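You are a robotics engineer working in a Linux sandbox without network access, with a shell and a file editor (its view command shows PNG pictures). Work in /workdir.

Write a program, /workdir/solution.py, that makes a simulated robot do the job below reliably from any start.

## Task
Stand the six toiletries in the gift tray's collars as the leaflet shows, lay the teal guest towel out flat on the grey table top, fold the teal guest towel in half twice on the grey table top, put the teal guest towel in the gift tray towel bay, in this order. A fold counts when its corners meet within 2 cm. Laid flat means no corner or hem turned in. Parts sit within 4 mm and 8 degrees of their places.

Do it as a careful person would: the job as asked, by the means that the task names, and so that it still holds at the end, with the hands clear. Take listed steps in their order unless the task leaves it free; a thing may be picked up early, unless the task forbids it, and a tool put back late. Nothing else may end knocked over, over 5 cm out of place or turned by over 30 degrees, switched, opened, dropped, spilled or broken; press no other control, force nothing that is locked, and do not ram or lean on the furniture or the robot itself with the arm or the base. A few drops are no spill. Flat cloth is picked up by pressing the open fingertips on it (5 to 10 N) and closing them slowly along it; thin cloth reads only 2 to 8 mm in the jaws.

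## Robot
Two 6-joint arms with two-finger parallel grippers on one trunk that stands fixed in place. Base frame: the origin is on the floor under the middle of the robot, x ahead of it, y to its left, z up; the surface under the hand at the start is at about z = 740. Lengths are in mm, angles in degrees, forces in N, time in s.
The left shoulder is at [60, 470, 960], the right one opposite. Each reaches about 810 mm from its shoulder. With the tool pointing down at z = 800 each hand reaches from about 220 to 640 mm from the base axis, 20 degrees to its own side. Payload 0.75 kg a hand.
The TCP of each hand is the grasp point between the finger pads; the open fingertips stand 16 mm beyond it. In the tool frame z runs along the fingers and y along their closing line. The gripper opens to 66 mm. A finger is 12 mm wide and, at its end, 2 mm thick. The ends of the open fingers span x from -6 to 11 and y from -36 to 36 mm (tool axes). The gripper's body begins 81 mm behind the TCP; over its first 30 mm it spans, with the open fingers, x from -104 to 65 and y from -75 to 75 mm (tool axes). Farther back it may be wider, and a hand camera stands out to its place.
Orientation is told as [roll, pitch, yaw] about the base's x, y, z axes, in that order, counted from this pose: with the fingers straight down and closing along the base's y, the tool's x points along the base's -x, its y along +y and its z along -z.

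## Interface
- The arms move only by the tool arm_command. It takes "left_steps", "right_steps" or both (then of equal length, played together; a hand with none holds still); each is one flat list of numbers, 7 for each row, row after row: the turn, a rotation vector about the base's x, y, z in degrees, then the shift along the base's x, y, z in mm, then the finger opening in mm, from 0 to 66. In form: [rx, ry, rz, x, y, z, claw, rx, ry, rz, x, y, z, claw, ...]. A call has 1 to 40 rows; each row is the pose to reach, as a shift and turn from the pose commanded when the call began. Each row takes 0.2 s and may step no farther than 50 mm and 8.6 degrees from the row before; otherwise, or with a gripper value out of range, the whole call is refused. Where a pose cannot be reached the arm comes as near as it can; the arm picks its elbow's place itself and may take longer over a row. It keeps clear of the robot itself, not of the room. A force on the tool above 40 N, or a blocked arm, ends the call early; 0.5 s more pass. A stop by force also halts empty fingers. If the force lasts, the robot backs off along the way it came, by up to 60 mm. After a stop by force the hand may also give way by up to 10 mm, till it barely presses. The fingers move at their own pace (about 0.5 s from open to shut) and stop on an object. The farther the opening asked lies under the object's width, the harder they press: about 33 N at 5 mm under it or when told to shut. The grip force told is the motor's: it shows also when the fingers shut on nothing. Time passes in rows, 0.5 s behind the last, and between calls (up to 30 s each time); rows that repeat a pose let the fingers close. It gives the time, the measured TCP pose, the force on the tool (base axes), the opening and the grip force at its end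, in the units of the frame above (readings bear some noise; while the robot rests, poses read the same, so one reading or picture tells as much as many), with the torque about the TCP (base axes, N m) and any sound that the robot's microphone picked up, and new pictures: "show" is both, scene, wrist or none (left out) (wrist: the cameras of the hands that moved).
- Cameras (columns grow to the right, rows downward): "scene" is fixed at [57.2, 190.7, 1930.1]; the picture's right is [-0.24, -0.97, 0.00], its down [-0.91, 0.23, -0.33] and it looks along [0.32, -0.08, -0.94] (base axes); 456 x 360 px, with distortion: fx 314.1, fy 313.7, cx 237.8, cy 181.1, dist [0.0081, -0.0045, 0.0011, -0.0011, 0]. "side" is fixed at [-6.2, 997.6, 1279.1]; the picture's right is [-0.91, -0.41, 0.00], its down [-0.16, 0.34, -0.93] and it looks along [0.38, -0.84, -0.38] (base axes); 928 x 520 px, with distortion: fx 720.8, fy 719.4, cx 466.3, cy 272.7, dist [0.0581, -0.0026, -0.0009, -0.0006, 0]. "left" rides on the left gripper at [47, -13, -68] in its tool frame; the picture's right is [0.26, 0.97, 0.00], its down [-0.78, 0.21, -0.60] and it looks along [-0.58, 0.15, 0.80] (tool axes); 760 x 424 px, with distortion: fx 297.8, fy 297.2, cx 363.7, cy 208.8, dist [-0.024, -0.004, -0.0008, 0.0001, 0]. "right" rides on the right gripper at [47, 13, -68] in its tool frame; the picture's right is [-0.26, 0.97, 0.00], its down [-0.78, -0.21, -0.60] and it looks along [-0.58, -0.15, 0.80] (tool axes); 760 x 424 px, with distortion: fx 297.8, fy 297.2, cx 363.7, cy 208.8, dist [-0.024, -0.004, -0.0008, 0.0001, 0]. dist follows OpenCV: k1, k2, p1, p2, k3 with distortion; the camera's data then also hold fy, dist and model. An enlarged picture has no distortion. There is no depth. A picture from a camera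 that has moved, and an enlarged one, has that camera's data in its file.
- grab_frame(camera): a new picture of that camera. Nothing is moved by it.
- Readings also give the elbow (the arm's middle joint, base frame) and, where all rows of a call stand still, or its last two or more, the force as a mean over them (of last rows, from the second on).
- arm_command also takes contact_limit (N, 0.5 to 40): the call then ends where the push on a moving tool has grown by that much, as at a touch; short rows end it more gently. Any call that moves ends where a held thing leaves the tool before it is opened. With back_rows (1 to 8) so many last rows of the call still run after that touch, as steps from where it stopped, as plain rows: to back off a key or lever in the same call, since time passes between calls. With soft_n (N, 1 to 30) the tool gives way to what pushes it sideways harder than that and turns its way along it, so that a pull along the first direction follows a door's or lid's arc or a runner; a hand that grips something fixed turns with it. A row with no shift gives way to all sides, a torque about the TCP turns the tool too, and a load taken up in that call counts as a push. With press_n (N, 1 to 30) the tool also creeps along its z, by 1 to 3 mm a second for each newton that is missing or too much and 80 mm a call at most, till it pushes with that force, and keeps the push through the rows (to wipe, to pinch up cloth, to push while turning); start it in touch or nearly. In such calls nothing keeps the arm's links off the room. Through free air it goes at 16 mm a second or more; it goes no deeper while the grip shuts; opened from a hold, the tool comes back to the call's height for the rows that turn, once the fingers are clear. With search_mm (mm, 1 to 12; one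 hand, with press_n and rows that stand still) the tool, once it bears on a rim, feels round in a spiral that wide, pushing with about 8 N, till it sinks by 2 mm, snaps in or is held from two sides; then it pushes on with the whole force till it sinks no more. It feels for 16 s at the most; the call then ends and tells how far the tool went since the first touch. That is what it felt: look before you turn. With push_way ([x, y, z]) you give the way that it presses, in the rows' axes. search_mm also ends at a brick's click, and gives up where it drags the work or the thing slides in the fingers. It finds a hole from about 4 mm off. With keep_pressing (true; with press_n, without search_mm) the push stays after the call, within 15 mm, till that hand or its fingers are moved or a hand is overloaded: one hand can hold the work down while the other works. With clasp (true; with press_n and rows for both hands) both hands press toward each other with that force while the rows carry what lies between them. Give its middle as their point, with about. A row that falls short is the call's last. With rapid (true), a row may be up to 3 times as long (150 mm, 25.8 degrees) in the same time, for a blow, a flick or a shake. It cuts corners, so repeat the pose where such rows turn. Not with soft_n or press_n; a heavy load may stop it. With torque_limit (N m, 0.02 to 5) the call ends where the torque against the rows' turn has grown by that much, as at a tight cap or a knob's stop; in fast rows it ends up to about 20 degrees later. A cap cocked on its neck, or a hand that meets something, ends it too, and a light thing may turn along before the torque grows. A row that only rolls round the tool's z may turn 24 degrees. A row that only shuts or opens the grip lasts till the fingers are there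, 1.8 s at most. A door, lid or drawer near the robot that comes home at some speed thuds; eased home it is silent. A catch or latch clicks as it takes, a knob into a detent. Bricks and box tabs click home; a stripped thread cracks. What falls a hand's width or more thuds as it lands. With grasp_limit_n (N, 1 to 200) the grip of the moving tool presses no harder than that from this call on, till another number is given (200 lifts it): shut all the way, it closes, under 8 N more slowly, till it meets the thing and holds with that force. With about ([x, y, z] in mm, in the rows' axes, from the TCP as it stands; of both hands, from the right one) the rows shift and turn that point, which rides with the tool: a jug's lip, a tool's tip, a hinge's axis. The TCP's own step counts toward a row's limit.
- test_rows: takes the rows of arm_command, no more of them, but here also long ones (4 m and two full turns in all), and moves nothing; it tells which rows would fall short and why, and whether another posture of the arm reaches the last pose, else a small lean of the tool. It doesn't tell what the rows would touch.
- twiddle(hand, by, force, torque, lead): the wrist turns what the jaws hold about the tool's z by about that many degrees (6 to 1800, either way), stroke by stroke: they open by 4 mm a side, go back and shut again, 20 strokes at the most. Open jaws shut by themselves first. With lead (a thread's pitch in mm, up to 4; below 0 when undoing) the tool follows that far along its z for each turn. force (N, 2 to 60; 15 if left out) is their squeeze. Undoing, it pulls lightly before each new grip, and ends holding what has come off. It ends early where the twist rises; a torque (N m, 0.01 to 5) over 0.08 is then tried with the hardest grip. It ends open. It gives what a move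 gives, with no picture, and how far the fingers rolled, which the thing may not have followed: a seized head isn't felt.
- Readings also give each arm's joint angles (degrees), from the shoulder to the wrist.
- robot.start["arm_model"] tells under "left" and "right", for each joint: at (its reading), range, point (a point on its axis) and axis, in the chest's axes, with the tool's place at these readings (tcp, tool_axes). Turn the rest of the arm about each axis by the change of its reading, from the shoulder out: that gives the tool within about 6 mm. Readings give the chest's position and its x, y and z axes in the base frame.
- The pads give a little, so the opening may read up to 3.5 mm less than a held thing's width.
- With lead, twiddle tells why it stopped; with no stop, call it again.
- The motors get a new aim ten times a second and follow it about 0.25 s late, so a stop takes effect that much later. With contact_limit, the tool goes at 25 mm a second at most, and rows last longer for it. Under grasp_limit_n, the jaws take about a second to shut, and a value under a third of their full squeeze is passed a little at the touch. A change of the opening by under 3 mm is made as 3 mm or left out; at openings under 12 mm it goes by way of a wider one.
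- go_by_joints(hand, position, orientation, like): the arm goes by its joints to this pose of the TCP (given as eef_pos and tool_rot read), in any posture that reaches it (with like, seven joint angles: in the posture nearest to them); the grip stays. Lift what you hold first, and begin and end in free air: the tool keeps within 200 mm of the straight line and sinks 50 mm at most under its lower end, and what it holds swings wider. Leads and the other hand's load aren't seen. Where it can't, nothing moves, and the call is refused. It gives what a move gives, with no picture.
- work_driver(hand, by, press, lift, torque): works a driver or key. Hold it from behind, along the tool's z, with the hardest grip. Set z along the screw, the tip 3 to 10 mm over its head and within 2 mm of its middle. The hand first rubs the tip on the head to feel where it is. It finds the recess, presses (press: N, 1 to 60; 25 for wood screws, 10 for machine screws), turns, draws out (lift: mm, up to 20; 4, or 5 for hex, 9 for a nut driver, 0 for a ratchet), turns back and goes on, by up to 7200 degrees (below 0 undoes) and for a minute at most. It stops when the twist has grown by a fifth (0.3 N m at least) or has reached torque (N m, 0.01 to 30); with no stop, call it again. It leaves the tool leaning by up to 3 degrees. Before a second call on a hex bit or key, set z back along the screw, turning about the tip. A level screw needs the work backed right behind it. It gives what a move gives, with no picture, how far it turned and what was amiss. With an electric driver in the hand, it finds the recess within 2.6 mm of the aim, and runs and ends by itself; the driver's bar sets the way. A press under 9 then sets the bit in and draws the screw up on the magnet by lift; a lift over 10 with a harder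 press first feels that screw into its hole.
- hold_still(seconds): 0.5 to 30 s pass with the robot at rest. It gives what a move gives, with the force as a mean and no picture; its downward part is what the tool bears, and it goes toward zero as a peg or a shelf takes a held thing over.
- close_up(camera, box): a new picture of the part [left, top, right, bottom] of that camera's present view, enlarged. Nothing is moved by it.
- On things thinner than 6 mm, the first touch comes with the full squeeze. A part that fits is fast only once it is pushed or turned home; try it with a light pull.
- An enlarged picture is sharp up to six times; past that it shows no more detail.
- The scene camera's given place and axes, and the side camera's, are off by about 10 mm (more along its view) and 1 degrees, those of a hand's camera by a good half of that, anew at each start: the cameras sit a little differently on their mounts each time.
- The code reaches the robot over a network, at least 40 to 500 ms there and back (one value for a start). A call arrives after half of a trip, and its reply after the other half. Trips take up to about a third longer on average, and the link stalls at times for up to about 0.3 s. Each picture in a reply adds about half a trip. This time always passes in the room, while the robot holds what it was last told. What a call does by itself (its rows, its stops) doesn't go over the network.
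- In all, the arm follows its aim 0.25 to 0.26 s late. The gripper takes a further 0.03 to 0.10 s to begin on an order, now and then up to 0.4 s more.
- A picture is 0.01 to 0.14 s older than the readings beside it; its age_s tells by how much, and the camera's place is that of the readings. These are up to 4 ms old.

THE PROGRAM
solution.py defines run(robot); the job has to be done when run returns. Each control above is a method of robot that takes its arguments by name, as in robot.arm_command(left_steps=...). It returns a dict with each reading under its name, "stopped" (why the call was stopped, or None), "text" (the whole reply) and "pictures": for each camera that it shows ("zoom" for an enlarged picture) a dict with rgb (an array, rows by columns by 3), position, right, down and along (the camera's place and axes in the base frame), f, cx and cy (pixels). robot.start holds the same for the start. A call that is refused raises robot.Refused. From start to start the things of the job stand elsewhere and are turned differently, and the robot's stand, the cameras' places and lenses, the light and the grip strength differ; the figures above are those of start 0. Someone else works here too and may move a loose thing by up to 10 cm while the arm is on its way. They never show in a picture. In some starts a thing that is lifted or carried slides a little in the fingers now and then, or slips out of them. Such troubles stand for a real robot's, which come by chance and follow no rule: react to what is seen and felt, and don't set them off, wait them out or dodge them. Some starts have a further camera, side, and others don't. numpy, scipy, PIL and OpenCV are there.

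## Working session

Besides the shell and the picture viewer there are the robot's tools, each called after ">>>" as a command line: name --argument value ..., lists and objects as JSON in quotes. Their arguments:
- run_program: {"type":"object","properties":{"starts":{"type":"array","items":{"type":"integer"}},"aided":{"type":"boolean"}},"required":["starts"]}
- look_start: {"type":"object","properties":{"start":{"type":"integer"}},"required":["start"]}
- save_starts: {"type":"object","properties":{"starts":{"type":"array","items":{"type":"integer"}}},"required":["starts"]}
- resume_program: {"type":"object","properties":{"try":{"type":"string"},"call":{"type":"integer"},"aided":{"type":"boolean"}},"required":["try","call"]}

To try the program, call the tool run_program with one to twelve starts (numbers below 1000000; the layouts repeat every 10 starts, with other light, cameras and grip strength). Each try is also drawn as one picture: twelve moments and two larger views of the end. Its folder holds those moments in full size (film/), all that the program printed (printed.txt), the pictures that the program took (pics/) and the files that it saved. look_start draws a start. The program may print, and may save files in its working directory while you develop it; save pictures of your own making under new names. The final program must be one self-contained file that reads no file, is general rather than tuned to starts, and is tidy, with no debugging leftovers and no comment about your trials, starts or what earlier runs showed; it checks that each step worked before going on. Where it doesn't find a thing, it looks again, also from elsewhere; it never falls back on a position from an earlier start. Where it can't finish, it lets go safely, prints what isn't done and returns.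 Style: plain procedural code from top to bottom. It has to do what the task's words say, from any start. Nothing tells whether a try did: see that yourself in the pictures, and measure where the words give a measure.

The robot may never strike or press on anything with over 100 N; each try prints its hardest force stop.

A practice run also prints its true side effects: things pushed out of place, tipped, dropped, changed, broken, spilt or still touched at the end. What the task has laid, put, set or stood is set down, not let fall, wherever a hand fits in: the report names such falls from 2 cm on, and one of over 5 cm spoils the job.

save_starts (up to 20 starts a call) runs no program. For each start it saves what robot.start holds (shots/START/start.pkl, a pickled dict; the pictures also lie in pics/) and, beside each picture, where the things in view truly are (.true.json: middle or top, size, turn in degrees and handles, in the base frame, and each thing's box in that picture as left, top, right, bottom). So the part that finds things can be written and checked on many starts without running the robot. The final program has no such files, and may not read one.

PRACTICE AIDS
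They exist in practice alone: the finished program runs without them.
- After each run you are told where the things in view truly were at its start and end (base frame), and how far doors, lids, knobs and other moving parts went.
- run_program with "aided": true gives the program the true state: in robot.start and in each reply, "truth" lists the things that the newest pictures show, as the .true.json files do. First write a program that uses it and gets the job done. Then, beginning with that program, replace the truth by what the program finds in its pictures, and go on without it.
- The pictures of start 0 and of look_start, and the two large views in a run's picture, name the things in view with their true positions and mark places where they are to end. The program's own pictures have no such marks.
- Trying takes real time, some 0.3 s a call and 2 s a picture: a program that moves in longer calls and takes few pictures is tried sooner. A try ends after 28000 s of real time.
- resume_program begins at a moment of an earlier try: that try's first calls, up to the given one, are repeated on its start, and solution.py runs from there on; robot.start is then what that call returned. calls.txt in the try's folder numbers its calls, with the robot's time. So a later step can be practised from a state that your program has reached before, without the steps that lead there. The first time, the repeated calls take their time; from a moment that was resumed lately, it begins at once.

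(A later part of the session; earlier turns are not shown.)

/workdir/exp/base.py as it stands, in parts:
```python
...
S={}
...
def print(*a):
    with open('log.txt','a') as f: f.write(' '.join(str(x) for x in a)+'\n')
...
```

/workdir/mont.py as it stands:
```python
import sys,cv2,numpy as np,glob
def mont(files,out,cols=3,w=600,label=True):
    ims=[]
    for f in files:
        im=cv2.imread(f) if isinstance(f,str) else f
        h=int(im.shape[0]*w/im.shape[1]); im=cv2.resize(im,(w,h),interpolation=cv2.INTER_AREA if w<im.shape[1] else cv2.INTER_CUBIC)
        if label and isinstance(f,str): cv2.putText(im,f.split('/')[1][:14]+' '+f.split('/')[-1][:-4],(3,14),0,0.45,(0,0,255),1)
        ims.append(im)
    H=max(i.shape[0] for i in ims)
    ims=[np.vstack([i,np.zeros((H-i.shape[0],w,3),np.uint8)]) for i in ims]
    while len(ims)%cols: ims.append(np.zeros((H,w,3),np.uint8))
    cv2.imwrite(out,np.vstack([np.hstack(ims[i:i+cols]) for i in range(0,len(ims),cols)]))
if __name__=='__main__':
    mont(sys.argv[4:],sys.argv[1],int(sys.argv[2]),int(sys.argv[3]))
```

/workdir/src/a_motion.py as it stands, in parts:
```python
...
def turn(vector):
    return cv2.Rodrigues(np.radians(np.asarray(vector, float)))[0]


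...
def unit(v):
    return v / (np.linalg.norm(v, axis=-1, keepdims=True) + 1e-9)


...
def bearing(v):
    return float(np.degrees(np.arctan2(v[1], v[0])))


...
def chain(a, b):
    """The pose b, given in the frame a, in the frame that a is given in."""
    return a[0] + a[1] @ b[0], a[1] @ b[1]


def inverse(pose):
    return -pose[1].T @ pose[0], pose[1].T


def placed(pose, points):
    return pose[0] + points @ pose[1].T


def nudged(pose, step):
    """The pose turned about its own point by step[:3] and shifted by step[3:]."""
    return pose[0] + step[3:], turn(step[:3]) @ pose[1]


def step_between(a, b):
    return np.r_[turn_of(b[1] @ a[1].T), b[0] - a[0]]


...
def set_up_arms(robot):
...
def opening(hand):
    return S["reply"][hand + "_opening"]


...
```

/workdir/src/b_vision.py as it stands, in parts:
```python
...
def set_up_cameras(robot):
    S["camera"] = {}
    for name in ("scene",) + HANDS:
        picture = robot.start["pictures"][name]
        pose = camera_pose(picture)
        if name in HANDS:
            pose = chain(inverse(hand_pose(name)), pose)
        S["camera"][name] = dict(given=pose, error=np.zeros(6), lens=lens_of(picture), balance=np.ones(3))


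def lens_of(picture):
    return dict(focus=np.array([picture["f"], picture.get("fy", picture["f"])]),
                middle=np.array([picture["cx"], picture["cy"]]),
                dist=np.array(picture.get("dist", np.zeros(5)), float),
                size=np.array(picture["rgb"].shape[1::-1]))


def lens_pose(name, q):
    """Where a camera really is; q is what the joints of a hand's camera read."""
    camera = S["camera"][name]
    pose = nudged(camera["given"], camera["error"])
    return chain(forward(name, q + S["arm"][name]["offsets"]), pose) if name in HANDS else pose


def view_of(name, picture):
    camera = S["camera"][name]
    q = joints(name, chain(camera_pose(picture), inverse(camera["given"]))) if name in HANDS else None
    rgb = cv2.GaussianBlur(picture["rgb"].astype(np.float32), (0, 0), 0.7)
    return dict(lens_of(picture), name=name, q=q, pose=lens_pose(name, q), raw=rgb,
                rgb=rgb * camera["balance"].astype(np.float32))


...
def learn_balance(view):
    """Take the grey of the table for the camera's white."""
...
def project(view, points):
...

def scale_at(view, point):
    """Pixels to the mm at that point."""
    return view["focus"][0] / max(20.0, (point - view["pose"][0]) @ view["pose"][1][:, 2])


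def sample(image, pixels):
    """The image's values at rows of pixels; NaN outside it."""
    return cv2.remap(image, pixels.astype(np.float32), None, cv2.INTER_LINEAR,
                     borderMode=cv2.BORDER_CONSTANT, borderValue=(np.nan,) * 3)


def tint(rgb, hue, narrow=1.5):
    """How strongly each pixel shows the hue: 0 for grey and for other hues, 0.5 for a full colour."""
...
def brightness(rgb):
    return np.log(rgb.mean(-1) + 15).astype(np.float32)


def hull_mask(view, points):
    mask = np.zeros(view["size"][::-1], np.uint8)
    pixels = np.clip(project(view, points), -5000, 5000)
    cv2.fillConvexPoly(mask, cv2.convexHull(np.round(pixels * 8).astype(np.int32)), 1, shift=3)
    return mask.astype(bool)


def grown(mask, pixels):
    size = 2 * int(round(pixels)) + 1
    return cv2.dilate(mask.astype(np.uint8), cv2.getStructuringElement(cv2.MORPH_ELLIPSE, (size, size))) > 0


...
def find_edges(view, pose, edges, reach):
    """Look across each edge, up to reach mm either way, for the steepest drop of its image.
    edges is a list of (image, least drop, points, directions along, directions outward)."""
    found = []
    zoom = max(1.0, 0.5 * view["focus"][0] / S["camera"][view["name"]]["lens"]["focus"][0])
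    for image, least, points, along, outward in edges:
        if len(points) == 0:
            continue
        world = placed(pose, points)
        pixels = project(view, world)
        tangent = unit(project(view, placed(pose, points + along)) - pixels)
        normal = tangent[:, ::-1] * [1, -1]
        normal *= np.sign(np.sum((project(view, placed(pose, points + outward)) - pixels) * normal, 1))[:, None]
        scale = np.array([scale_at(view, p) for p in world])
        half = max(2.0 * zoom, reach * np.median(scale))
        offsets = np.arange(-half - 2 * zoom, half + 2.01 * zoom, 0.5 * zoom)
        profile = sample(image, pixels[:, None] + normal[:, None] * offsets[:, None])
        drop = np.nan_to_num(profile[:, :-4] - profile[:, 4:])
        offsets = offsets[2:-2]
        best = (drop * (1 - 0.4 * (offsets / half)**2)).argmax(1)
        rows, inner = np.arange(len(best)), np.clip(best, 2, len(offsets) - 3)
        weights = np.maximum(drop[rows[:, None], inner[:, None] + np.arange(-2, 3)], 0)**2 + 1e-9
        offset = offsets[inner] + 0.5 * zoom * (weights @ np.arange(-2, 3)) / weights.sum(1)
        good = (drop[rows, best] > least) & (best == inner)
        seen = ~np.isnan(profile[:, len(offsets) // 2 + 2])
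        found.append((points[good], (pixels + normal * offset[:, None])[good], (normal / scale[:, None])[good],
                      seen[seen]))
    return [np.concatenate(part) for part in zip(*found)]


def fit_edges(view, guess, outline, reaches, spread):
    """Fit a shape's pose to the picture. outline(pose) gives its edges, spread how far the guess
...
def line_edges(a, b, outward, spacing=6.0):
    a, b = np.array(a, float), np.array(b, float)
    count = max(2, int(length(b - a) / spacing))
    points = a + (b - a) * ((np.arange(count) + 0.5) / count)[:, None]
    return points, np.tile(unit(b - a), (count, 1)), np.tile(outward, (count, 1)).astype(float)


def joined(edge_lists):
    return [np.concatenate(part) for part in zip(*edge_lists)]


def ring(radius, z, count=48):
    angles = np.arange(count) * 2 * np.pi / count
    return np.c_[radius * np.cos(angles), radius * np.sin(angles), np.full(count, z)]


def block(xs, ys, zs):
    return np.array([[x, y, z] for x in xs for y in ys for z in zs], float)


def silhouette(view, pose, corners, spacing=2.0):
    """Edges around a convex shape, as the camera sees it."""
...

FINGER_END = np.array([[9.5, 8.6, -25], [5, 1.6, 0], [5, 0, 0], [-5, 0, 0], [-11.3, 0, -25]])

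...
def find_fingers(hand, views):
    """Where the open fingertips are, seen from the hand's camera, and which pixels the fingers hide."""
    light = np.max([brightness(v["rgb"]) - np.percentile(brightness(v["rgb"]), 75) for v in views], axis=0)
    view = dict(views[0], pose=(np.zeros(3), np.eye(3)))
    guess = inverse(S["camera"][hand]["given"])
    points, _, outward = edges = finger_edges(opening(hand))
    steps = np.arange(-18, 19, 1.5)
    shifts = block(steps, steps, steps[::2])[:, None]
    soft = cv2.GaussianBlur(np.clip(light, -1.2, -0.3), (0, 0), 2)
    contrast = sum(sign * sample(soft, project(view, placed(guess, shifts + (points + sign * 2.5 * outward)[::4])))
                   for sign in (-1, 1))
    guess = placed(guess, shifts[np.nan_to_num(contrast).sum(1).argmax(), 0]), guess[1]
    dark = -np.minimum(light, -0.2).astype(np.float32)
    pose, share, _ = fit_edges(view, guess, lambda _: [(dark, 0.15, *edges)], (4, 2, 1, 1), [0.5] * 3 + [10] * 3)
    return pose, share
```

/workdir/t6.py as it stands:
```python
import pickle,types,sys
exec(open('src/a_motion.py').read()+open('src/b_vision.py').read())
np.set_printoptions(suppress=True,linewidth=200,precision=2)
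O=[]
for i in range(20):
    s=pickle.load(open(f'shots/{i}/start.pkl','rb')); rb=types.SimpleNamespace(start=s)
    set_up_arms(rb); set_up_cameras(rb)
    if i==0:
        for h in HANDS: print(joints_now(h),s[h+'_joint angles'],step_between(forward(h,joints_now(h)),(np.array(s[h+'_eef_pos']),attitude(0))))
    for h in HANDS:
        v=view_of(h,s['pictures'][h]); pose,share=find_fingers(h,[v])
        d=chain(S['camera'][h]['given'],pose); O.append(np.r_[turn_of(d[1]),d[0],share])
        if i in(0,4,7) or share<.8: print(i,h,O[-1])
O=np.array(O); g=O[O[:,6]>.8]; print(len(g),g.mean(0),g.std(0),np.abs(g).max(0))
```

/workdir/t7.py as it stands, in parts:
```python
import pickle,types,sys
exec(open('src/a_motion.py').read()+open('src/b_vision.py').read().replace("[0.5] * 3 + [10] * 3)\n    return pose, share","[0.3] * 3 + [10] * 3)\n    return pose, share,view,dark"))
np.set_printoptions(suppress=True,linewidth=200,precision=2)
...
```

View /workdir/v/a.png

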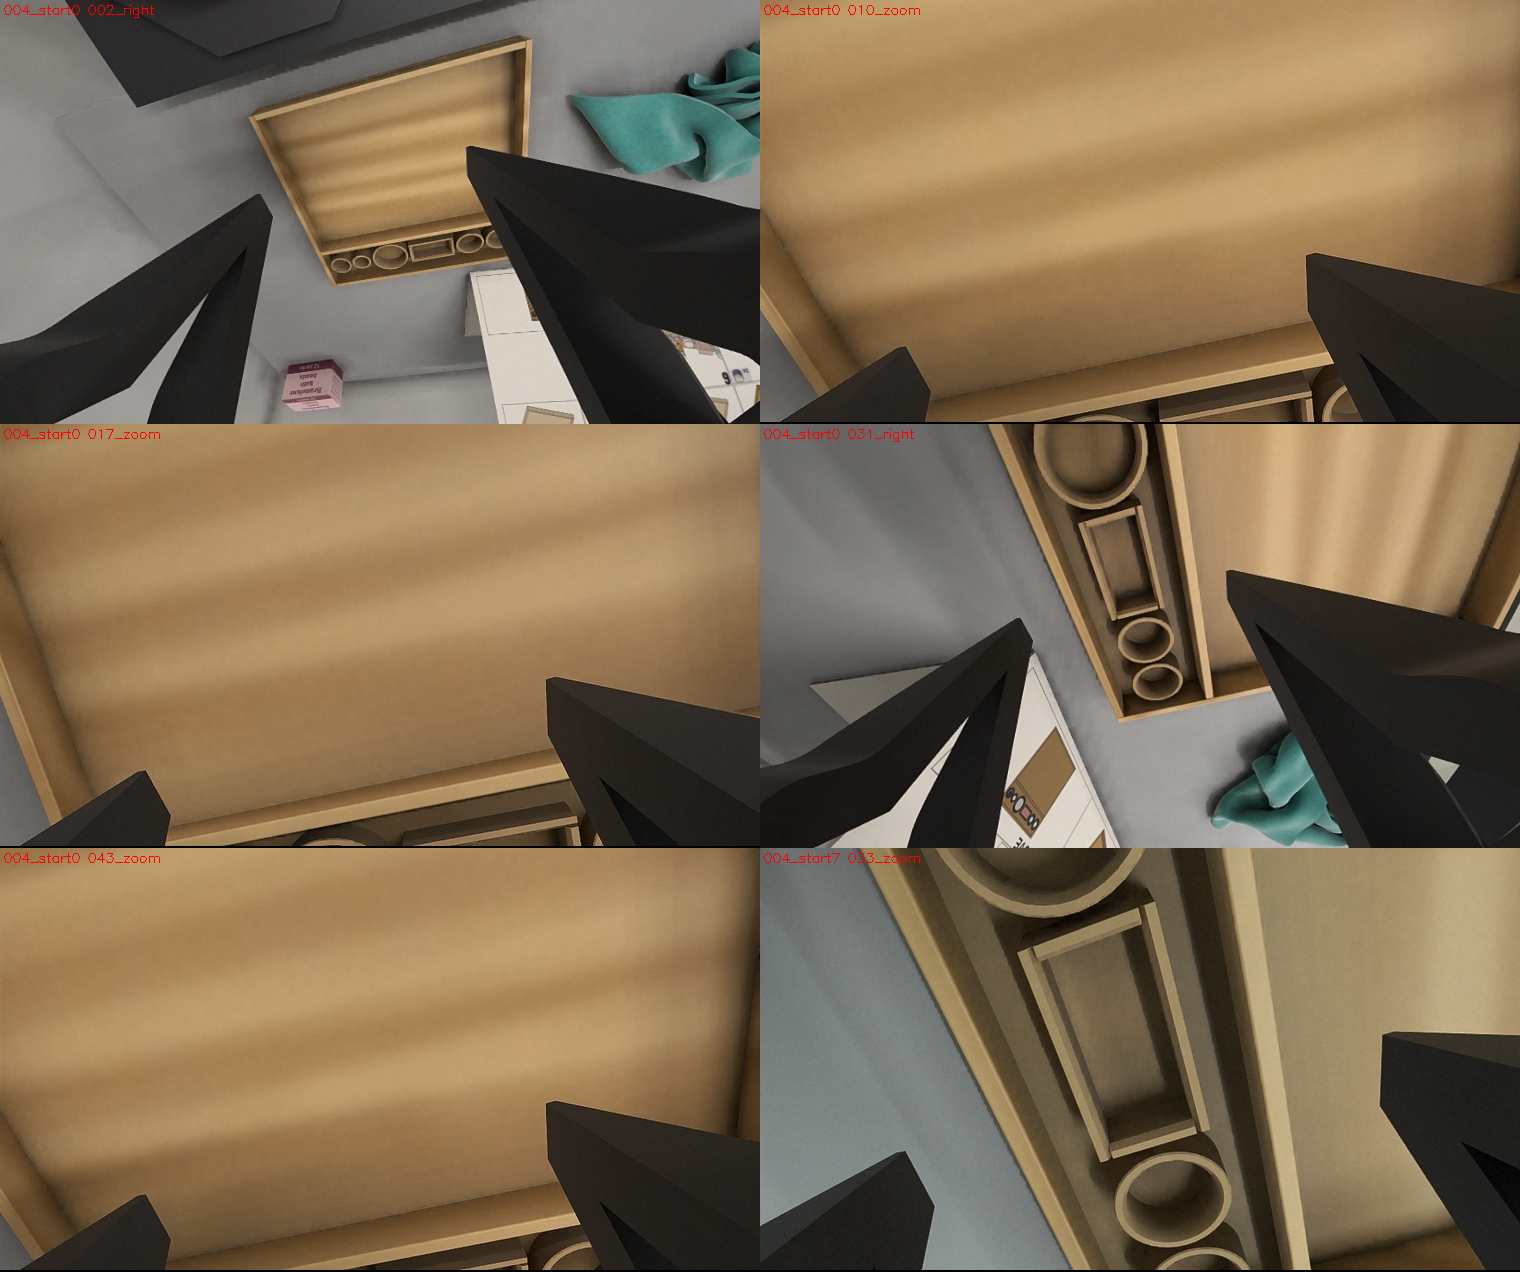

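View /workdir/v/b.png

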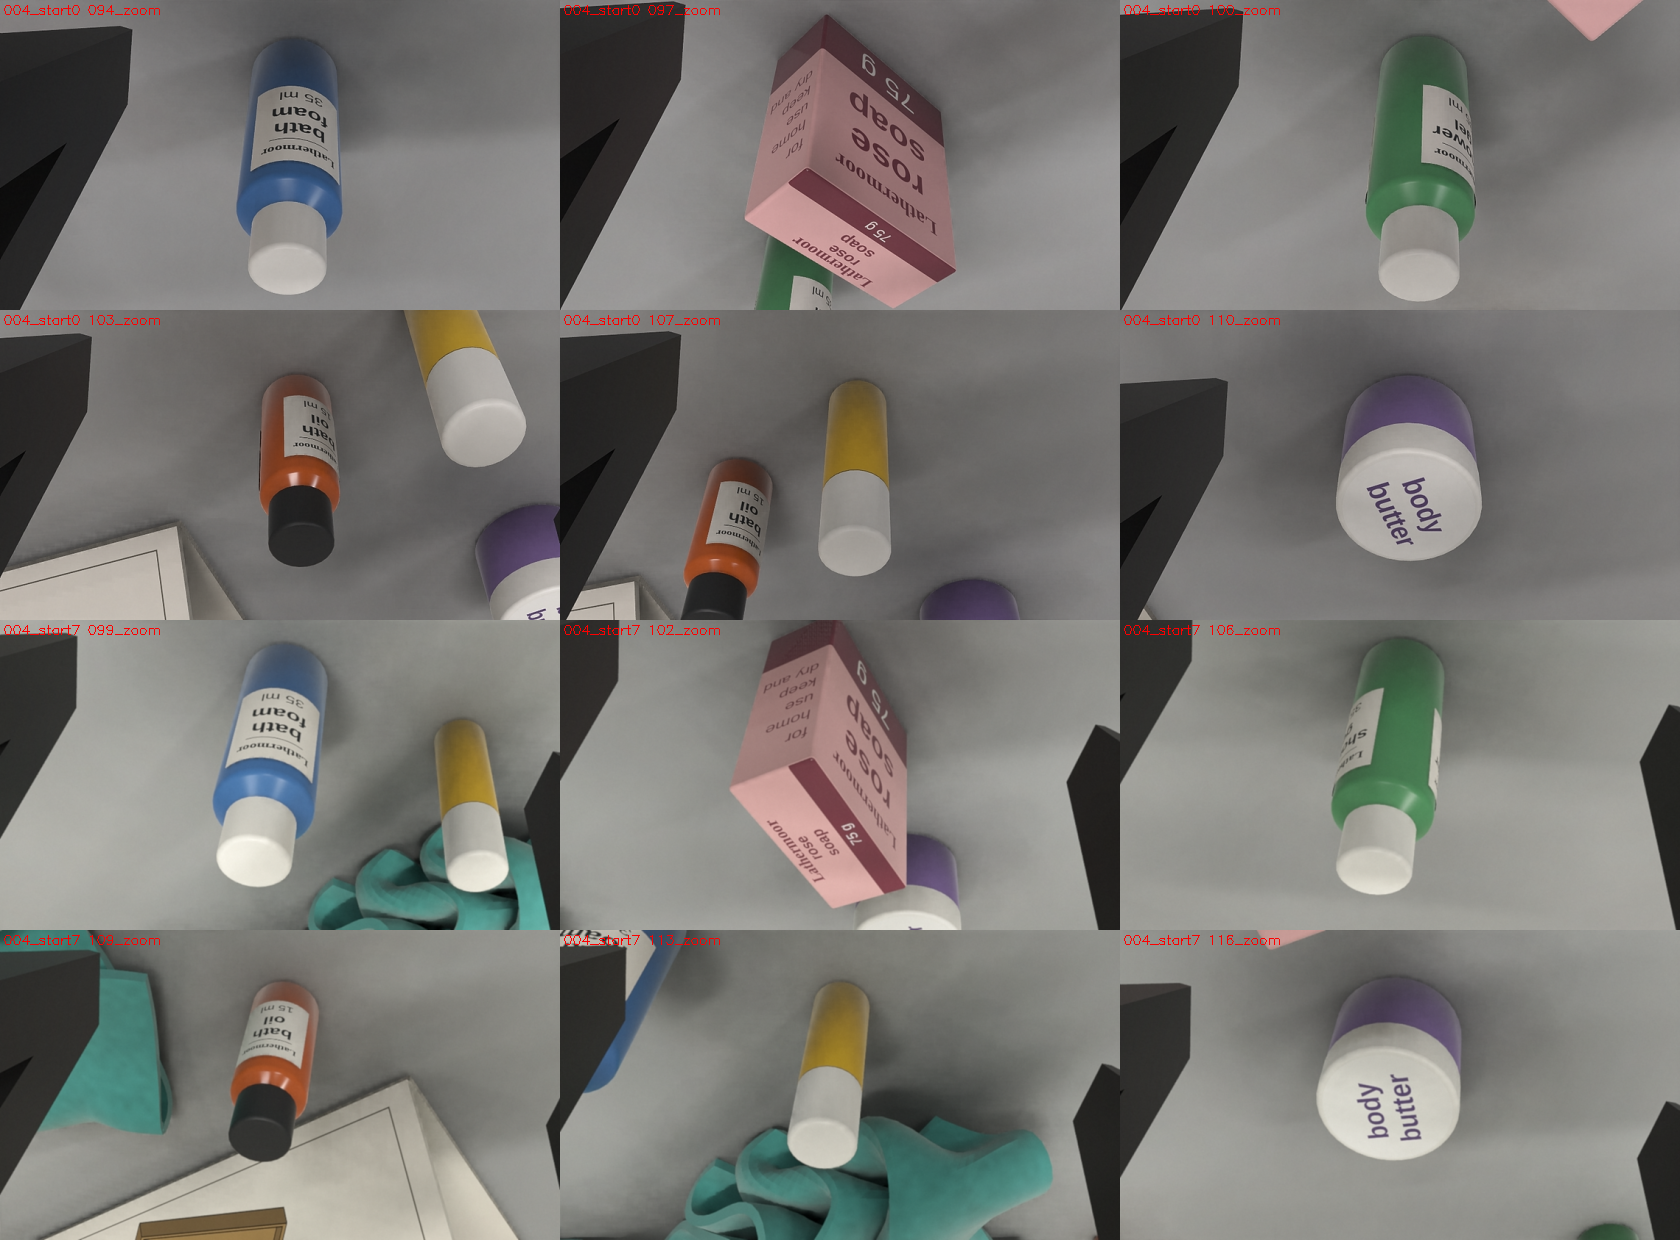

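```bash
cd /workdir && python3 - <<'EOF'
import re
s=open('src/b_vision.py').read()
s=s.replace('''def scale_at(view, point):
    """Pixels to the mm at that point."""
    return view["focus"][0] / max(20.0, (point - view["pose"][0]) @ view["pose"][1][:, 2])
''','''def scale_at(view, points):
    """Pixels to the mm at these points."""
    return view["focus"][0] / np.maximum(20.0, (points - view["pose"][0]) @ view["pose"][1][:, 2])
''')
s=s.replace("scale = np.array([scale_at(view, p) for p in world])","scale = scale_at(view, world)")
s=s.replace("FINGER_END = np.array([[9.5, 8.6, -25], [5, 1.6, 0], [5, 0, 0], [-5, 0, 0], [-11.3, 0, -25]])",
"FINGER_END = np.array([[11.3, 7.6, -25], [5.1, 1.1, 0], [5.1, 0, 0], [-5.1, 0, 0], [-9.6, 0, -25]])")
open('src/b_vision.py','w').write(s)
EOF
python3 t6.py; python3 t7.py
```

```text
[35.11 13.34 -4.38  0.09 82.57 34.99] [-35.1, 2.2, 0.0, 96.7, -0.1, 82.6, -35.0] [ 0.8  -1.3  -0.11  0.36  0.22 15.99]
[ 30.96  20.96 -20.48  -0.    90.69  30.75] [30.9, 9.8, 0.0, 80.7, 0.0, 90.8, 30.7] [ 0.6  -1.   -0.21  0.28  0.17 16.  ]
0 left [-0.92 -0.06 -0.27  9.67  2.75 -6.26  0.96]
0 right [ 0.69 -0.32  0.58 -0.83 -1.64 -2.39  1.  ]
4 left [-1.23 -0.33  0.3   1.09  4.07 -1.36  1.  ]
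4 right [ 0.16 -0.75  0.18 -5.44  0.49  8.09  0.82]
7 left [-0.07  0.11 -0.44  8.28 -3.81 -0.68  0.96]
7 right [  0.26   0.15   0.22  11.03   7.91 -10.06   0.8 ]
12 right [ 0.68 -0.01 -0.05  6.77  1.76  3.18  0.74]
38 [-0.05 -0.08  0.07  5.2   0.15 -1.9   0.96] [0.7  0.37 0.3  5.8  3.72 6.24 0.05] [ 1.23  0.96  0.59 17.84  8.01 16.63  1.  ]
[5.13 0.09 0.18 0.25 0.26] 0.14222393348302084
[-0.34  0.04  0.12  0.02 -0.29  0.24] [0.68 1.42 0.64 0.14 0.09 0.15]
[ 5.19 -0.12 -1.73] [5.46 3.66 6.22]
```

```bash
cd /workdir && python3 - <<'EOF'
s=open('src/b_vision.py').read()
s=s.replace("[[11.3, 7.6, -25], [5.1, 1.1, 0], [5.1, 0, 0], [-5.1, 0, 0], [-9.6, 0, -25]]","[[11.3, 7, -25], [5.1, 0.5, 0], [5.1, 0, 0], [-5.1, 0, 0], [-9.6, 0, -25]]")
s=s.replace('''    """Where the open fingertips are, seen from the hand's camera, and which pixels the fingers hide."""''','''    """Where the open fingertips are, seen from the hand's camera, and how well the pictures bear it out."""''')
s=s.replace('''(4, 2, 1, 1), [0.5] * 3 + [10] * 3)
    return pose, share
''','''(4, 2, 1, 1), [0.2] * 3 + [10] * 3)
    return pose, share


def behind_fingers(view):
    """The pixels of a view that the camera's own fingers hide."""
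    mask = np.zeros(view["size"][::-1], bool)
    if view["name"] in HANDS:
        end = np.r_[FINGER_END[1:4], FINGER_END[[1, 3]] + 2.8 * (FINGER_END[[0, 4]] - FINGER_END[[1, 3]])]
        end = np.r_[end, end[3:] * [1, 0, 1]] + Y * view["opening"] / 2
        for side in (-1, 1):
            corners = (end * [1, side, 1])[:, None] + block((-1, 1), (-0.7, 1.5) if side > 0 else (-1.5, 0.7), (1,))
            mask |= hull_mask(view, placed(chain(view["pose"], S["camera"][view["name"]]["fingers"]),
                                           corners.reshape(-1, 3)))
    return mask
''')
s=s.replace('''        S["camera"][name] = dict(given=pose, error=np.zeros(6), lens=lens_of(picture), balance=np.ones(3))
''','''        S["camera"][name] = dict(given=pose, error=np.zeros(6), lens=lens_of(picture), balance=np.ones(3),
                                 fingers=inverse(pose))
''')
s=s.replace('''    return dict(lens_of(picture), name=name, q=q, pose=lens_pose(name, q), raw=rgb,
                rgb=rgb * camera["balance"].astype(np.float32))''','''    return dict(lens_of(picture), name=name, q=q, pose=lens_pose(name, q), raw=rgb,
                rgb=rgb * camera["balance"].astype(np.float32), opening=opening(name) if name in HANDS else None)''')
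s=s.replace('''def grown(mask''','''def from_above(view, image, low, high, z, cell):
    """The image laid out over the level z from corner low to corner high; rows go along x, columns along y."""
    xs, ys = np.meshgrid(np.arange(low[0], high[0], cell), np.arange(low[1], high[1], cell), indexing="ij")
    return sample(image, project(view, np.dstack([xs, ys, np.full(xs.shape, z)])))


def grown(mask''')
open('src/b_vision.py','w').write(s)
EOF
cat > src/c_tray.py <<'EOF'


# ---------------------------------------------------------------- the tray

WOOD = 35
TRAY_HALF, TRAY_WALL, TRAY_RIM, TRAY_FLOOR, DIVIDER = 140.0, 6.0, 30.0, 6.0, 65.0
COLLAR_ROW, COLLAR_RIM, COLLAR_WALL = 101.0, 24.5, 2.5
COLLARS = {  # the place along the row, and the half sizes inside
    "shower gel": (112, 16), "bath foam": (72, 16), "soap": (19, 14, 28),
    "body butter": (-41, 23), "lip balm": (-84, 11), "bath oil": (-116, 13)}


def frame_edges(middle, half_x, half_y, z, sign, spacing):
    """The four sides of a level rectangle, facing outward (sign 1) or inward (sign -1)."""
    corners = middle + np.array([[half_x, half_y, z], [-half_x, half_y, z],
                                 [-half_x, -half_y, z], [half_x, -half_y, z]])
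    return joined([line_edges(a, b, sign * np.cross(unit(b - a), Z), spacing)
                   for a, b in zip(corners, np.roll(corners, -1, axis=0))])


def collar_edges(name):
    """Both borders of a collar's bright top."""
    place, *half = COLLARS[name]
    middle, edges = np.array([COLLAR_ROW, place, 0]), []
    for sign, wider in ((-1, 0), (1, COLLAR_WALL)):
        if len(half) == 2:
            edges.append(frame_edges(middle, half[0] + wider, half[1] + wider, COLLAR_RIM, sign, 3))
        else:
            outward = ring(1, 0, 2 * half[0])
            edges.append((middle + ring(half[0] + wider, COLLAR_RIM, 2 * half[0]), np.cross(outward, Z), sign * outward))
    return joined(edges)


def wall_edges():
    """The inner borders of the walls' bright tops."""
    inside, half_wall = TRAY_HALF - TRAY_WALL, TRAY_WALL / 2
    return joined([frame_edges(X * (a + b) / 2, (b - a) / 2, inside, TRAY_RIM, -1, 5)
                   for a, b in ((-inside, DIVIDER - half_wall), (DIVIDER + half_wall, inside))])


def fit_tray(view, guess, doubt, hidden=False):
    """The tray's pose as this view has it, from a guess that may be off by doubt mm."""
    blind = np.where(behind_fingers(view) | hidden, np.nan, 0).astype(np.float32)
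    wood, light = tint(view["rgb"], WOOD, 0.8) + blind, brightness(view["rgb"]) + blind
    box = block((-TRAY_HALF, TRAY_HALF), (-TRAY_HALF, TRAY_HALF), (0, TRAY_RIM))
    tops = joined([wall_edges()] + [collar_edges(name) for name in COLLARS])
    fine = scale_at(view, guess[0]) > 0.7

    def outer(pose):
        return [(wood, 0.025, *silhouette(view, pose, box, 4))]

    def whole(pose):
        return outer(pose) + [(light, 0.06, *tops)] * int(fine)

    reaches = [r for r in (45, 30, 20, 12, 8, 5, 3) if r <= max(doubt, 3)]
    pose, _, _ = fit_edges(view, guess, outer, reaches, [doubt / 15] * 3 + [doubt / 2] * 3)
    return fit_edges(view, pose, whole, (3, 2, 1.5, 1), [3] * 3 + [10] * 3)


def search_tray(view):
    """The pose of the wooden square in the view, but for which side has the collars; None if there is none."""
    low, high, cell = np.array([0, -1000]), np.array([950, 800]), 5.0
    wood = np.nan_to_num(from_above(view, tint(view["rgb"], WOOD), low, high, TABLE + 15, cell)) > 0.04
    offsets = block(np.arange(-250, 251, cell), np.arange(-250, 251, cell), (0,))
    best = (0.3, None)
    for yaw in range(-45, 45, 3):
        out = np.abs(offsets @ turn(Z * yaw)).max(1).reshape(101, 101)
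        inner, border = out < TRAY_HALF, (out > TRAY_HALF + 10) & (out < TRAY_HALF + 35)
        score = cv2.filter2D(wood.astype(np.float32), -1, inner / inner.sum() - border / border.sum(),
                             borderType=cv2.BORDER_CONSTANT)
        if score.max() > best[0]:
            spot = low + cell * np.array(np.unravel_index(score.argmax(), score.shape))
            best = (score.max(), (at(spot, TABLE), turn(Z * yaw)))
    return best[1]


def level_pose(values):
    return at(values, TABLE), turn(Z * values[2])


def calibrate(sightings):
    """Find the joints' offsets, the cameras' errors and the tray's pose that explain all sightings
    of the tray at once. A sighting is (view, the tray's pose in it, the firmness of that pose)."""
    spread = np.r_[[2.0] * 12, ([0.6] * 3 + [6] * 3) * 2, [1.0] * 3 + [12] * 3]
    play = np.diag(np.square([0.12] * 3 + [0.8] * 3))
    weights = [np.linalg.cholesky(np.linalg.inv(np.linalg.inv(firmness + 1e-6 * np.eye(6)) + play)).T
               for _, _, firmness in sightings]

    def adopt(values):
        for i, name in enumerate(HANDS + ("scene",)):
            S["camera"][name]["error"] = values[12 + 6 * i:18 + 6 * i]
            if name in HANDS:
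                S["arm"][name]["offsets"] = values[6 * i:6 + 6 * i]
        S["tray"] = level_pose(values[30:])

    def misfit(values):
        adopt(values)
        errors = [weight @ step_between(pose, chain(view["pose"], chain(inverse(lens_pose(view["name"], view["q"])),
                                                                       S["tray"])))
                  for (view, pose, _), weight in zip(sightings, weights)]
        return np.concatenate(errors + [values[:30] / spread])

    start = np.r_[np.zeros(30), S["tray"][0][:2], bearing(S["tray"][1][:, 0])]
    result = least_squares(misfit, start, loss="soft_l1", f_scale=2.0, x_scale=np.r_[spread, 10, 10, 1], max_nfev=25)
    adopt(result.x)
    for hand in HANDS:
        camera = S["camera"][hand]
        S["arm"][hand]["tip_shift"] = placed(nudged(camera["given"], camera["error"]), camera["fingers"][0]) - 1.5 * X
    return np.abs(result.fun[:-30]).reshape(-1, 6).max(1)
EOF
cat > dev.py <<'EOF'
import pickle,types,sys,glob,time
exec(''.join(open(f).read() for f in sorted(glob.glob('/workdir/src/[a-y]_*.py'))))
np.set_printoptions(suppress=True,linewidth=200,precision=2)
def tr(r,name):
    for t in r.get('truth') or []:
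        if t['name']==name: return t
def boot(start):
    rb=types.SimpleNamespace(start=start); set_up_arms(rb); set_up_cameras(rb); return rb
def draw(view,sets,k=1):
    im=np.clip(view['rgb'],0,255).astype(np.uint8)[...,::-1].copy()
    if k!=1: im=cv2.resize(im,None,fx=k,fy=k,interpolation=cv2.INTER_CUBIC)
    for P,c in sets:
        if len(P)==0: continue
        for u in (project(view,P)+.5)*k-.5:
            if np.abs(u).max()<5000: cv2.circle(im,(int(u[0]*16),int(u[1]*16)),12,c,-1,cv2.LINE_AA,4)
    return im
from mont import mont
EOF
cat > t8.py <<'EOF'
exec(open('dev.py').read())
import json
for i in range(20):
    s=pickle.load(open(f'shots/{i}/start.pkl','rb')); boot(s)
    T=[t for t in json.load(open(f'shots/{i}/pics/000_scene.true.json'))['things'] if t['name']=='gift tray']
    v=view_of('scene',s['pictures']['scene']); learn_balance(v); p=search_tray(v)
    print(i,p and (p[0]-T[0]['centre'],round(bearing(p[1][:,0]))),S['camera']['scene']['balance'])
ims=[]
for st in (0,4,7):
    L=pickle.load(open(f'runs/004_start{st}/log.pkl','rb')); s=L[0][1]; boot(s)
    T=np.array(tr(s,'gift tray')['centre']); S['tray']=level_pose([T[0]+8,T[1]-10,1])
    for h in HANDS:
        v=view_of(h,s['pictures'][h]); learn_balance(v); S['camera'][h]['fingers']=find_fingers(h,[v])[0]
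    sg=[]
    for i,(tag,r) in enumerate(L):
        if tag!='tray': continue
        v=view_of('right',r['pictures']['right']); t0=time.time()
        pose,share,firm=fit_tray(v,S['tray'],45)
        print(st,i,step_between(S['tray'],pose),round(share,2),np.sqrt(np.diag(np.linalg.inv(firm+1e-6*np.eye(6)))),round(time.time()-t0,2))
        if share>.4: sg.append((v,pose,firm))
        if st==7 and len(sg)%3==0:
            v2=dict(v,rgb=v['rgb']+behind_fingers(v)[...,None]*np.array([0,0,60]))
            ims.append(draw(v2,[(placed(pose,joined([wall_edges()] + [collar_edges(name) for name in COLLARS])[0]),(0,0,255))]))
    t0=time.time(); print(calibrate(sg),time.time()-t0,S['tray'][0]-T,bearing(S['tray'][1][:,0]),S['arm']['right']['offsets'],S['camera']['right']['error'],S['arm']['right']['tip_shift'])
mont(ims[:6],'v/a.png',2,760)
EOF
python3 t8.py
```

```text
0 (array([ 17., -35., -15.]), 0) [0.98 1.   1.02]
1 (array([ 17., -20., -15.]), 0) [0.97 0.98 1.05]
2 (array([-23.,  -5., -15.]), 0) [0.96 1.   1.05]
3 (array([  2., -10., -15.]), 0) [0.98 0.99 1.04]
4 (array([-18.,  25., -15.]), 0) [0.96 0.97 1.09]
5 (array([  7., -15., -15.]), 0) [0.91 1.01 1.09]
6 (array([-18.,   0., -15.]), 0) [0.93 0.99 1.09]
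7 (array([ 17.,  -5., -15.]), 0) [0.99 0.99 1.02]
8 (array([-13.,   5., -15.]), 0) [0.97 0.99 1.04]
9 (array([  2., -15., -15.]), 0) [0.98 0.99 1.03]
10 (array([ -8.,  20., -15.]), 0) [1.03 1.   0.97]
11 (array([ -3., -10., -15.]), 0) [1.   0.99 1.  ]
12 (array([ -8., -35., -15.]), 0) [1.01 0.99 1.  ]
13 (array([  7.,  15., -15.]), 0) [1.02 1.   0.99]
14 (array([-38., -20., -15.]), 0) [0.98 1.   1.01]
15 (array([ 27., -45., -15.]), 0) [0.95 0.99 1.07]
16 (array([  7.,  -5., -15.]), 0) [0.98 1.01 1.02]
17 (array([ -8.,   0., -15.]), 0) [0.96 0.99 1.06]
18 (array([  2.,  -5., -15.]), 0) [0.99 0.98 1.03]
19 (array([  7.,  35., -15.]), 0) [0.96 0.99 1.05]
0 2 [ 1.82 -1.06 -0.57  0.88 21.79  6.95] 0.63 [0.05 0.03 0.02 0.05 0.04 0.07] 0.07
0 4 [ 1.94 -1.39 -0.83  0.15 16.95  5.99] 0.7 [0.04 0.03 0.02 0.04 0.04 0.06] 0.07
0 6 [ 1.79 -1.5  -0.93  3.22 18.71 -0.53] 0.72 [0.05 0.04 0.02 0.03 0.04 0.06] 0.08
0 8 [ 0.76 -1.01 -1.67  2.04 14.09  2.88] 0.94 [0.07 0.06 0.06 0.1  0.11 0.07] 0.07
0 11 [ 1.58 -0.72 -1.2   0.08 15.6   0.57] 0.92 [0.06 0.05 0.05 0.13 0.06 0.1 ] 0.08
0 13 [ 0.39 -0.73 -1.59  2.51 11.01  5.46] 0.95 [0.07 0.09 0.06 0.11 0.1  0.16] 0.08
0 15 [ 1.47 -1.37 -1.21  1.85 14.03 -2.67] 0.88 [0.1  0.06 0.07 0.06 0.12 0.07] 0.07
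0 18 [ 1.09 -1.69 -0.3   3.78 12.51  2.79] 0.8 [0.06 0.03 0.04 0.09 0.06 0.1 ] 0.08
0 20 [ 0.46 -1.94 -0.7   0.35 13.01 -1.35] 0.76 [0.03 0.04 0.02 0.03 0.06 0.06] 0.08
0 22 [ 1.51 -1.78 -0.62 -0.33 10.19 -2.62] 0.56 [0.06 0.05 0.04 0.04 0.13 0.12] 0.07
0 24 [ 0.33 -2.31 -1.12 -1.11 17.36 -6.13] 0.63 [0.13 0.06 0.05 0.07 0.12 0.27] 0.08
0 26 [ 1.55 -1.7  -0.83 -3.89 12.04 -1.55] 0.5 [0.71 0.46 0.26 0.35 0.32 1.03] 0.08
0 28 [ 1.43 -1.37 -0.96 -0.95 13.61 -3.62] 0.6 [0.11 0.05 0.04 0.06 0.14 0.2 ] 0.07
0 31 [ 0.94 -1.67 -0.99 -0.01 16.18 -2.13] 0.83 [0.03 0.04 0.02 0.03 0.07 0.07] 0.08
0 33 [ 2.21 -1.09 -1.13 -3.38 15.51 -1.01] 0.79 [0.03 0.03 0.02 0.05 0.05 0.05] 0.08
0 35 [ 1.76 -1.41 -0.97 -5.09 14.03 -6.57] 0.87 [0.04 0.03 0.02 0.04 0.06 0.12] 0.08
0 37 [ 0.72 -0.93 -1.73  2.03 13.87  2.55] 0.95 [0.08 0.05 0.08 0.1  0.11 0.07] 0.07
0 40 [ 0.94 -1.17 -1.51 -0.88 13.46  6.76] 0.83 [0.05 0.04 0.06 0.15 0.1  0.05] 0.08
[0.83 2.88 1.21 3.85 1.98 5.55 0.54 6.08 2.72 4.69 6.82 7.12 2.5  4.67 3.19 3.69 3.99 2.58] 0.8422050476074219 [ -5.64  -4.16 -15.  ] -0.39702689612787984 [ 0.01 -0.55  0.66 -1.16  1.62  0.88] [-0.04 -0.11  0.08  3.37  0.93  1.9 ] [ 1.23 -0.85 -0.52]
4 2 [ -3.88  -0.19  -1.04   6.77 -14.34  -5.68] 0.5 [0.05 0.04 0.02 0.05 0.04 0.08] 0.08
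4 4 [-4.05 -0.06  0.02  4.62 -4.32 -8.18] 0.63 [0.04 0.03 0.02 0.05 0.05 0.06] 0.08
4 6 [ -3.93   0.48  -0.12  -3.25 -12.58  -9.29] 0.68 [0.06 0.05 0.02 0.04 0.04 0.07] 0.06
4 8 [-3.92  0.98  0.12  3.58  2.28 -8.95] 0.86 [0.1  0.06 0.08 0.1  0.13 0.09] 0.06
4 11 [-3.27  0.18  0.82  9.12  1.63 -4.72] 0.82 [0.06 0.06 0.04 0.12 0.06 0.11] 0.07
4 13 [ -2.9    1.64   0.71  -2.89   2.74 -11.93] 0.89 [0.07 0.07 0.05 0.1  0.09 0.14] 0.07
4 15 [ -4.08   0.89   0.36  -1.38  -2.05 -10.14] 0.89 [0.11 0.06 0.07 0.06 0.12 0.07] 0.07
4 18 [ -2.32   2.03   1.38  -7.63   6.35 -13.43] 0.69 [0.07 0.04 0.04 0.1  0.06 0.12] 0.07
4 20 [ -2.59   2.7    0.83 -16.76  10.43 -12.33] 0.68 [0.04 0.05 0.02 0.03 0.08 0.08] 0.06
4 22 [ -1.18   1.67   1.3   -9.43   6.09 -15.68] 0.47 [0.08 0.08 0.03 0.05 0.15 0.21] 0.06
4 24 [ -1.31  -0.46   1.45  -2.71  10.7  -14.8 ] 0.79 [0.16 0.07 0.05 0.09 0.13 0.35] 0.06
4 26 [ 1.4  -0.44  2.14 -2.83  1.39 -1.99] 0.44 [0.82 0.61 0.28 0.35 0.34 1.21] 0.08
4 28 [  0.82  -1.51   1.99  -5.9    0.77 -15.69] 0.5 [0.14 0.06 0.04 0.07 0.14 0.3 ] 0.07
4 31 [ -2.17   1.45   0.77 -12.81  12.68 -14.41] 0.74 [0.04 0.05 0.02 0.03 0.1  0.12] 0.06
4 33 [-3.74  0.15  0.39  6.69 -8.05 -1.38] 0.83 [0.03 0.05 0.02 0.04 0.05 0.05] 0.07
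4 35 [ -3.94  -0.61   0.05   0.27 -12.06  -0.68] 0.72 [0.03 0.03 0.02 0.04 0.06 0.08] 0.07
4 37 [-3.93  0.96  0.36  2.95  1.91 -9.31] 0.85 [0.1  0.05 0.08 0.1  0.12 0.08] 0.07
4 40 [-2.9   0.33  1.01  5.74  8.89 -7.08] 0.78 [0.05 0.04 0.06 0.14 0.1  0.05] 0.07
[ 1.51  2.14  2.05  4.94  2.48  1.64  3.16  5.69  5.92  8.27  8.6  12.84 17.15  4.27  1.56  6.98  3.6   1.08] 0.7437822818756104 [  4.55   7.58 -15.  ] 0.8104803233034975 [ 0.01 -0.68  0.77  3.45 -1.66 -0.99] [-0.3   0.37 -0.06  7.01 -1.51 -9.26] [ 0.96 -0.49 -0.56]
7 2 [-2.18 -1.33  1.14 -5.18 10.13 13.82] 0.61 [0.04 0.03 0.02 0.05 0.04 0.07] 0.07
7 4 [-2.17 -1.37  1.79 -9.01 14.39 12.38] 0.65 [0.03 0.03 0.02 0.05 0.05 0.06] 0.07
7 6 [-2.18 -0.96  1.15 -5.11  7.79 11.04] 0.7 [0.04 0.04 0.02 0.03 0.04 0.06] 0.06
7 8 [ -2.8   -0.3    1.4  -10.93  13.61   9.8 ] 0.87 [0.07 0.05 0.06 0.09 0.11 0.08] 0.06
7 11 [-1.83 -0.64  2.13 -5.27 13.91 12.48] 0.88 [0.06 0.06 0.05 0.11 0.07 0.1 ] 0.06
7 13 [ -2.88   0.86   1.54 -17.63  12.79   8.82] 0.94 [0.07 0.08 0.06 0.11 0.1  0.17] 0.07
7 15 [-2.79 -0.29  1.06 -7.98 10.05  9.56] 0.92 [0.11 0.06 0.07 0.05 0.14 0.08] 0.06
7 18 [ -2.7   -0.23   1.77 -18.02   3.43   2.56] 0.61 [0.08 0.05 0.06 0.1  0.08 0.17] 0.07
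7 20 [ -2.36  -0.91   1.93 -20.73  -6.72  -0.7 ] 0.75 [0.05 0.06 0.02 0.04 0.11 0.18] 0.07
7 22 [ -1.46  -0.51   2.33 -13.43  -3.24  -1.59] 0.48 [0.1  0.1  0.04 0.07 0.18 0.34] 0.07
7 24 [-1.25 -0.64  2.13 -8.56 -4.27  6.  ] 0.89 [0.14 0.16 0.07 0.1  0.15 0.45] 0.06
7 26 [-1.59 -1.38  1.66 -5.17 -2.9   6.72] 0.9 [0.47 0.34 0.15 0.17 0.25 0.95] 0.08
7 28 [ -1.36  -0.99   1.89 -11.6   -3.64   4.56] 0.86 [0.09 0.11 0.04 0.06 0.12 0.29] 0.06
7 31 [ -0.67  -0.23   2.54 -16.65  -7.34  -1.54] 0.5 [0.07 0.08 0.03 0.05 0.11 0.2 ] 0.06
7 33 [-2.04 -0.23  1.68  3.47 14.27 12.69] 0.8 [0.04 0.04 0.03 0.04 0.07 0.05] 0.07
7 35 [-2.87 -1.54  1.11 10.48  7.97  9.75] 0.85 [0.03 0.03 0.02 0.03 0.05 0.07] 0.07
7 37 [ -2.77  -0.36   1.41 -10.32  13.5   10.33] 0.88 [0.07 0.05 0.06 0.08 0.11 0.07] 0.07
7 40 [ -2.27  -0.49   1.9  -14.02  20.1    9.06] 0.81 [0.04 0.04 0.06 0.14 0.11 0.06] 0.07
[2.77 3.48 2.86 4.68 2.68 5.73 4.81 2.95 5.75 6.81 3.62 1.41 4.25 9.56 3.82 7.53 4.44 2.72] 0.5890007019042969 [ -1.99   6.68 -15.  ] 0.6959081269856641 [-0.   -0.75  0.55  2.4   0.06  0.87] [-0.41  0.09  0.12 -6.86 -7.41 10.41] [2.84 0.91 0.52]
```

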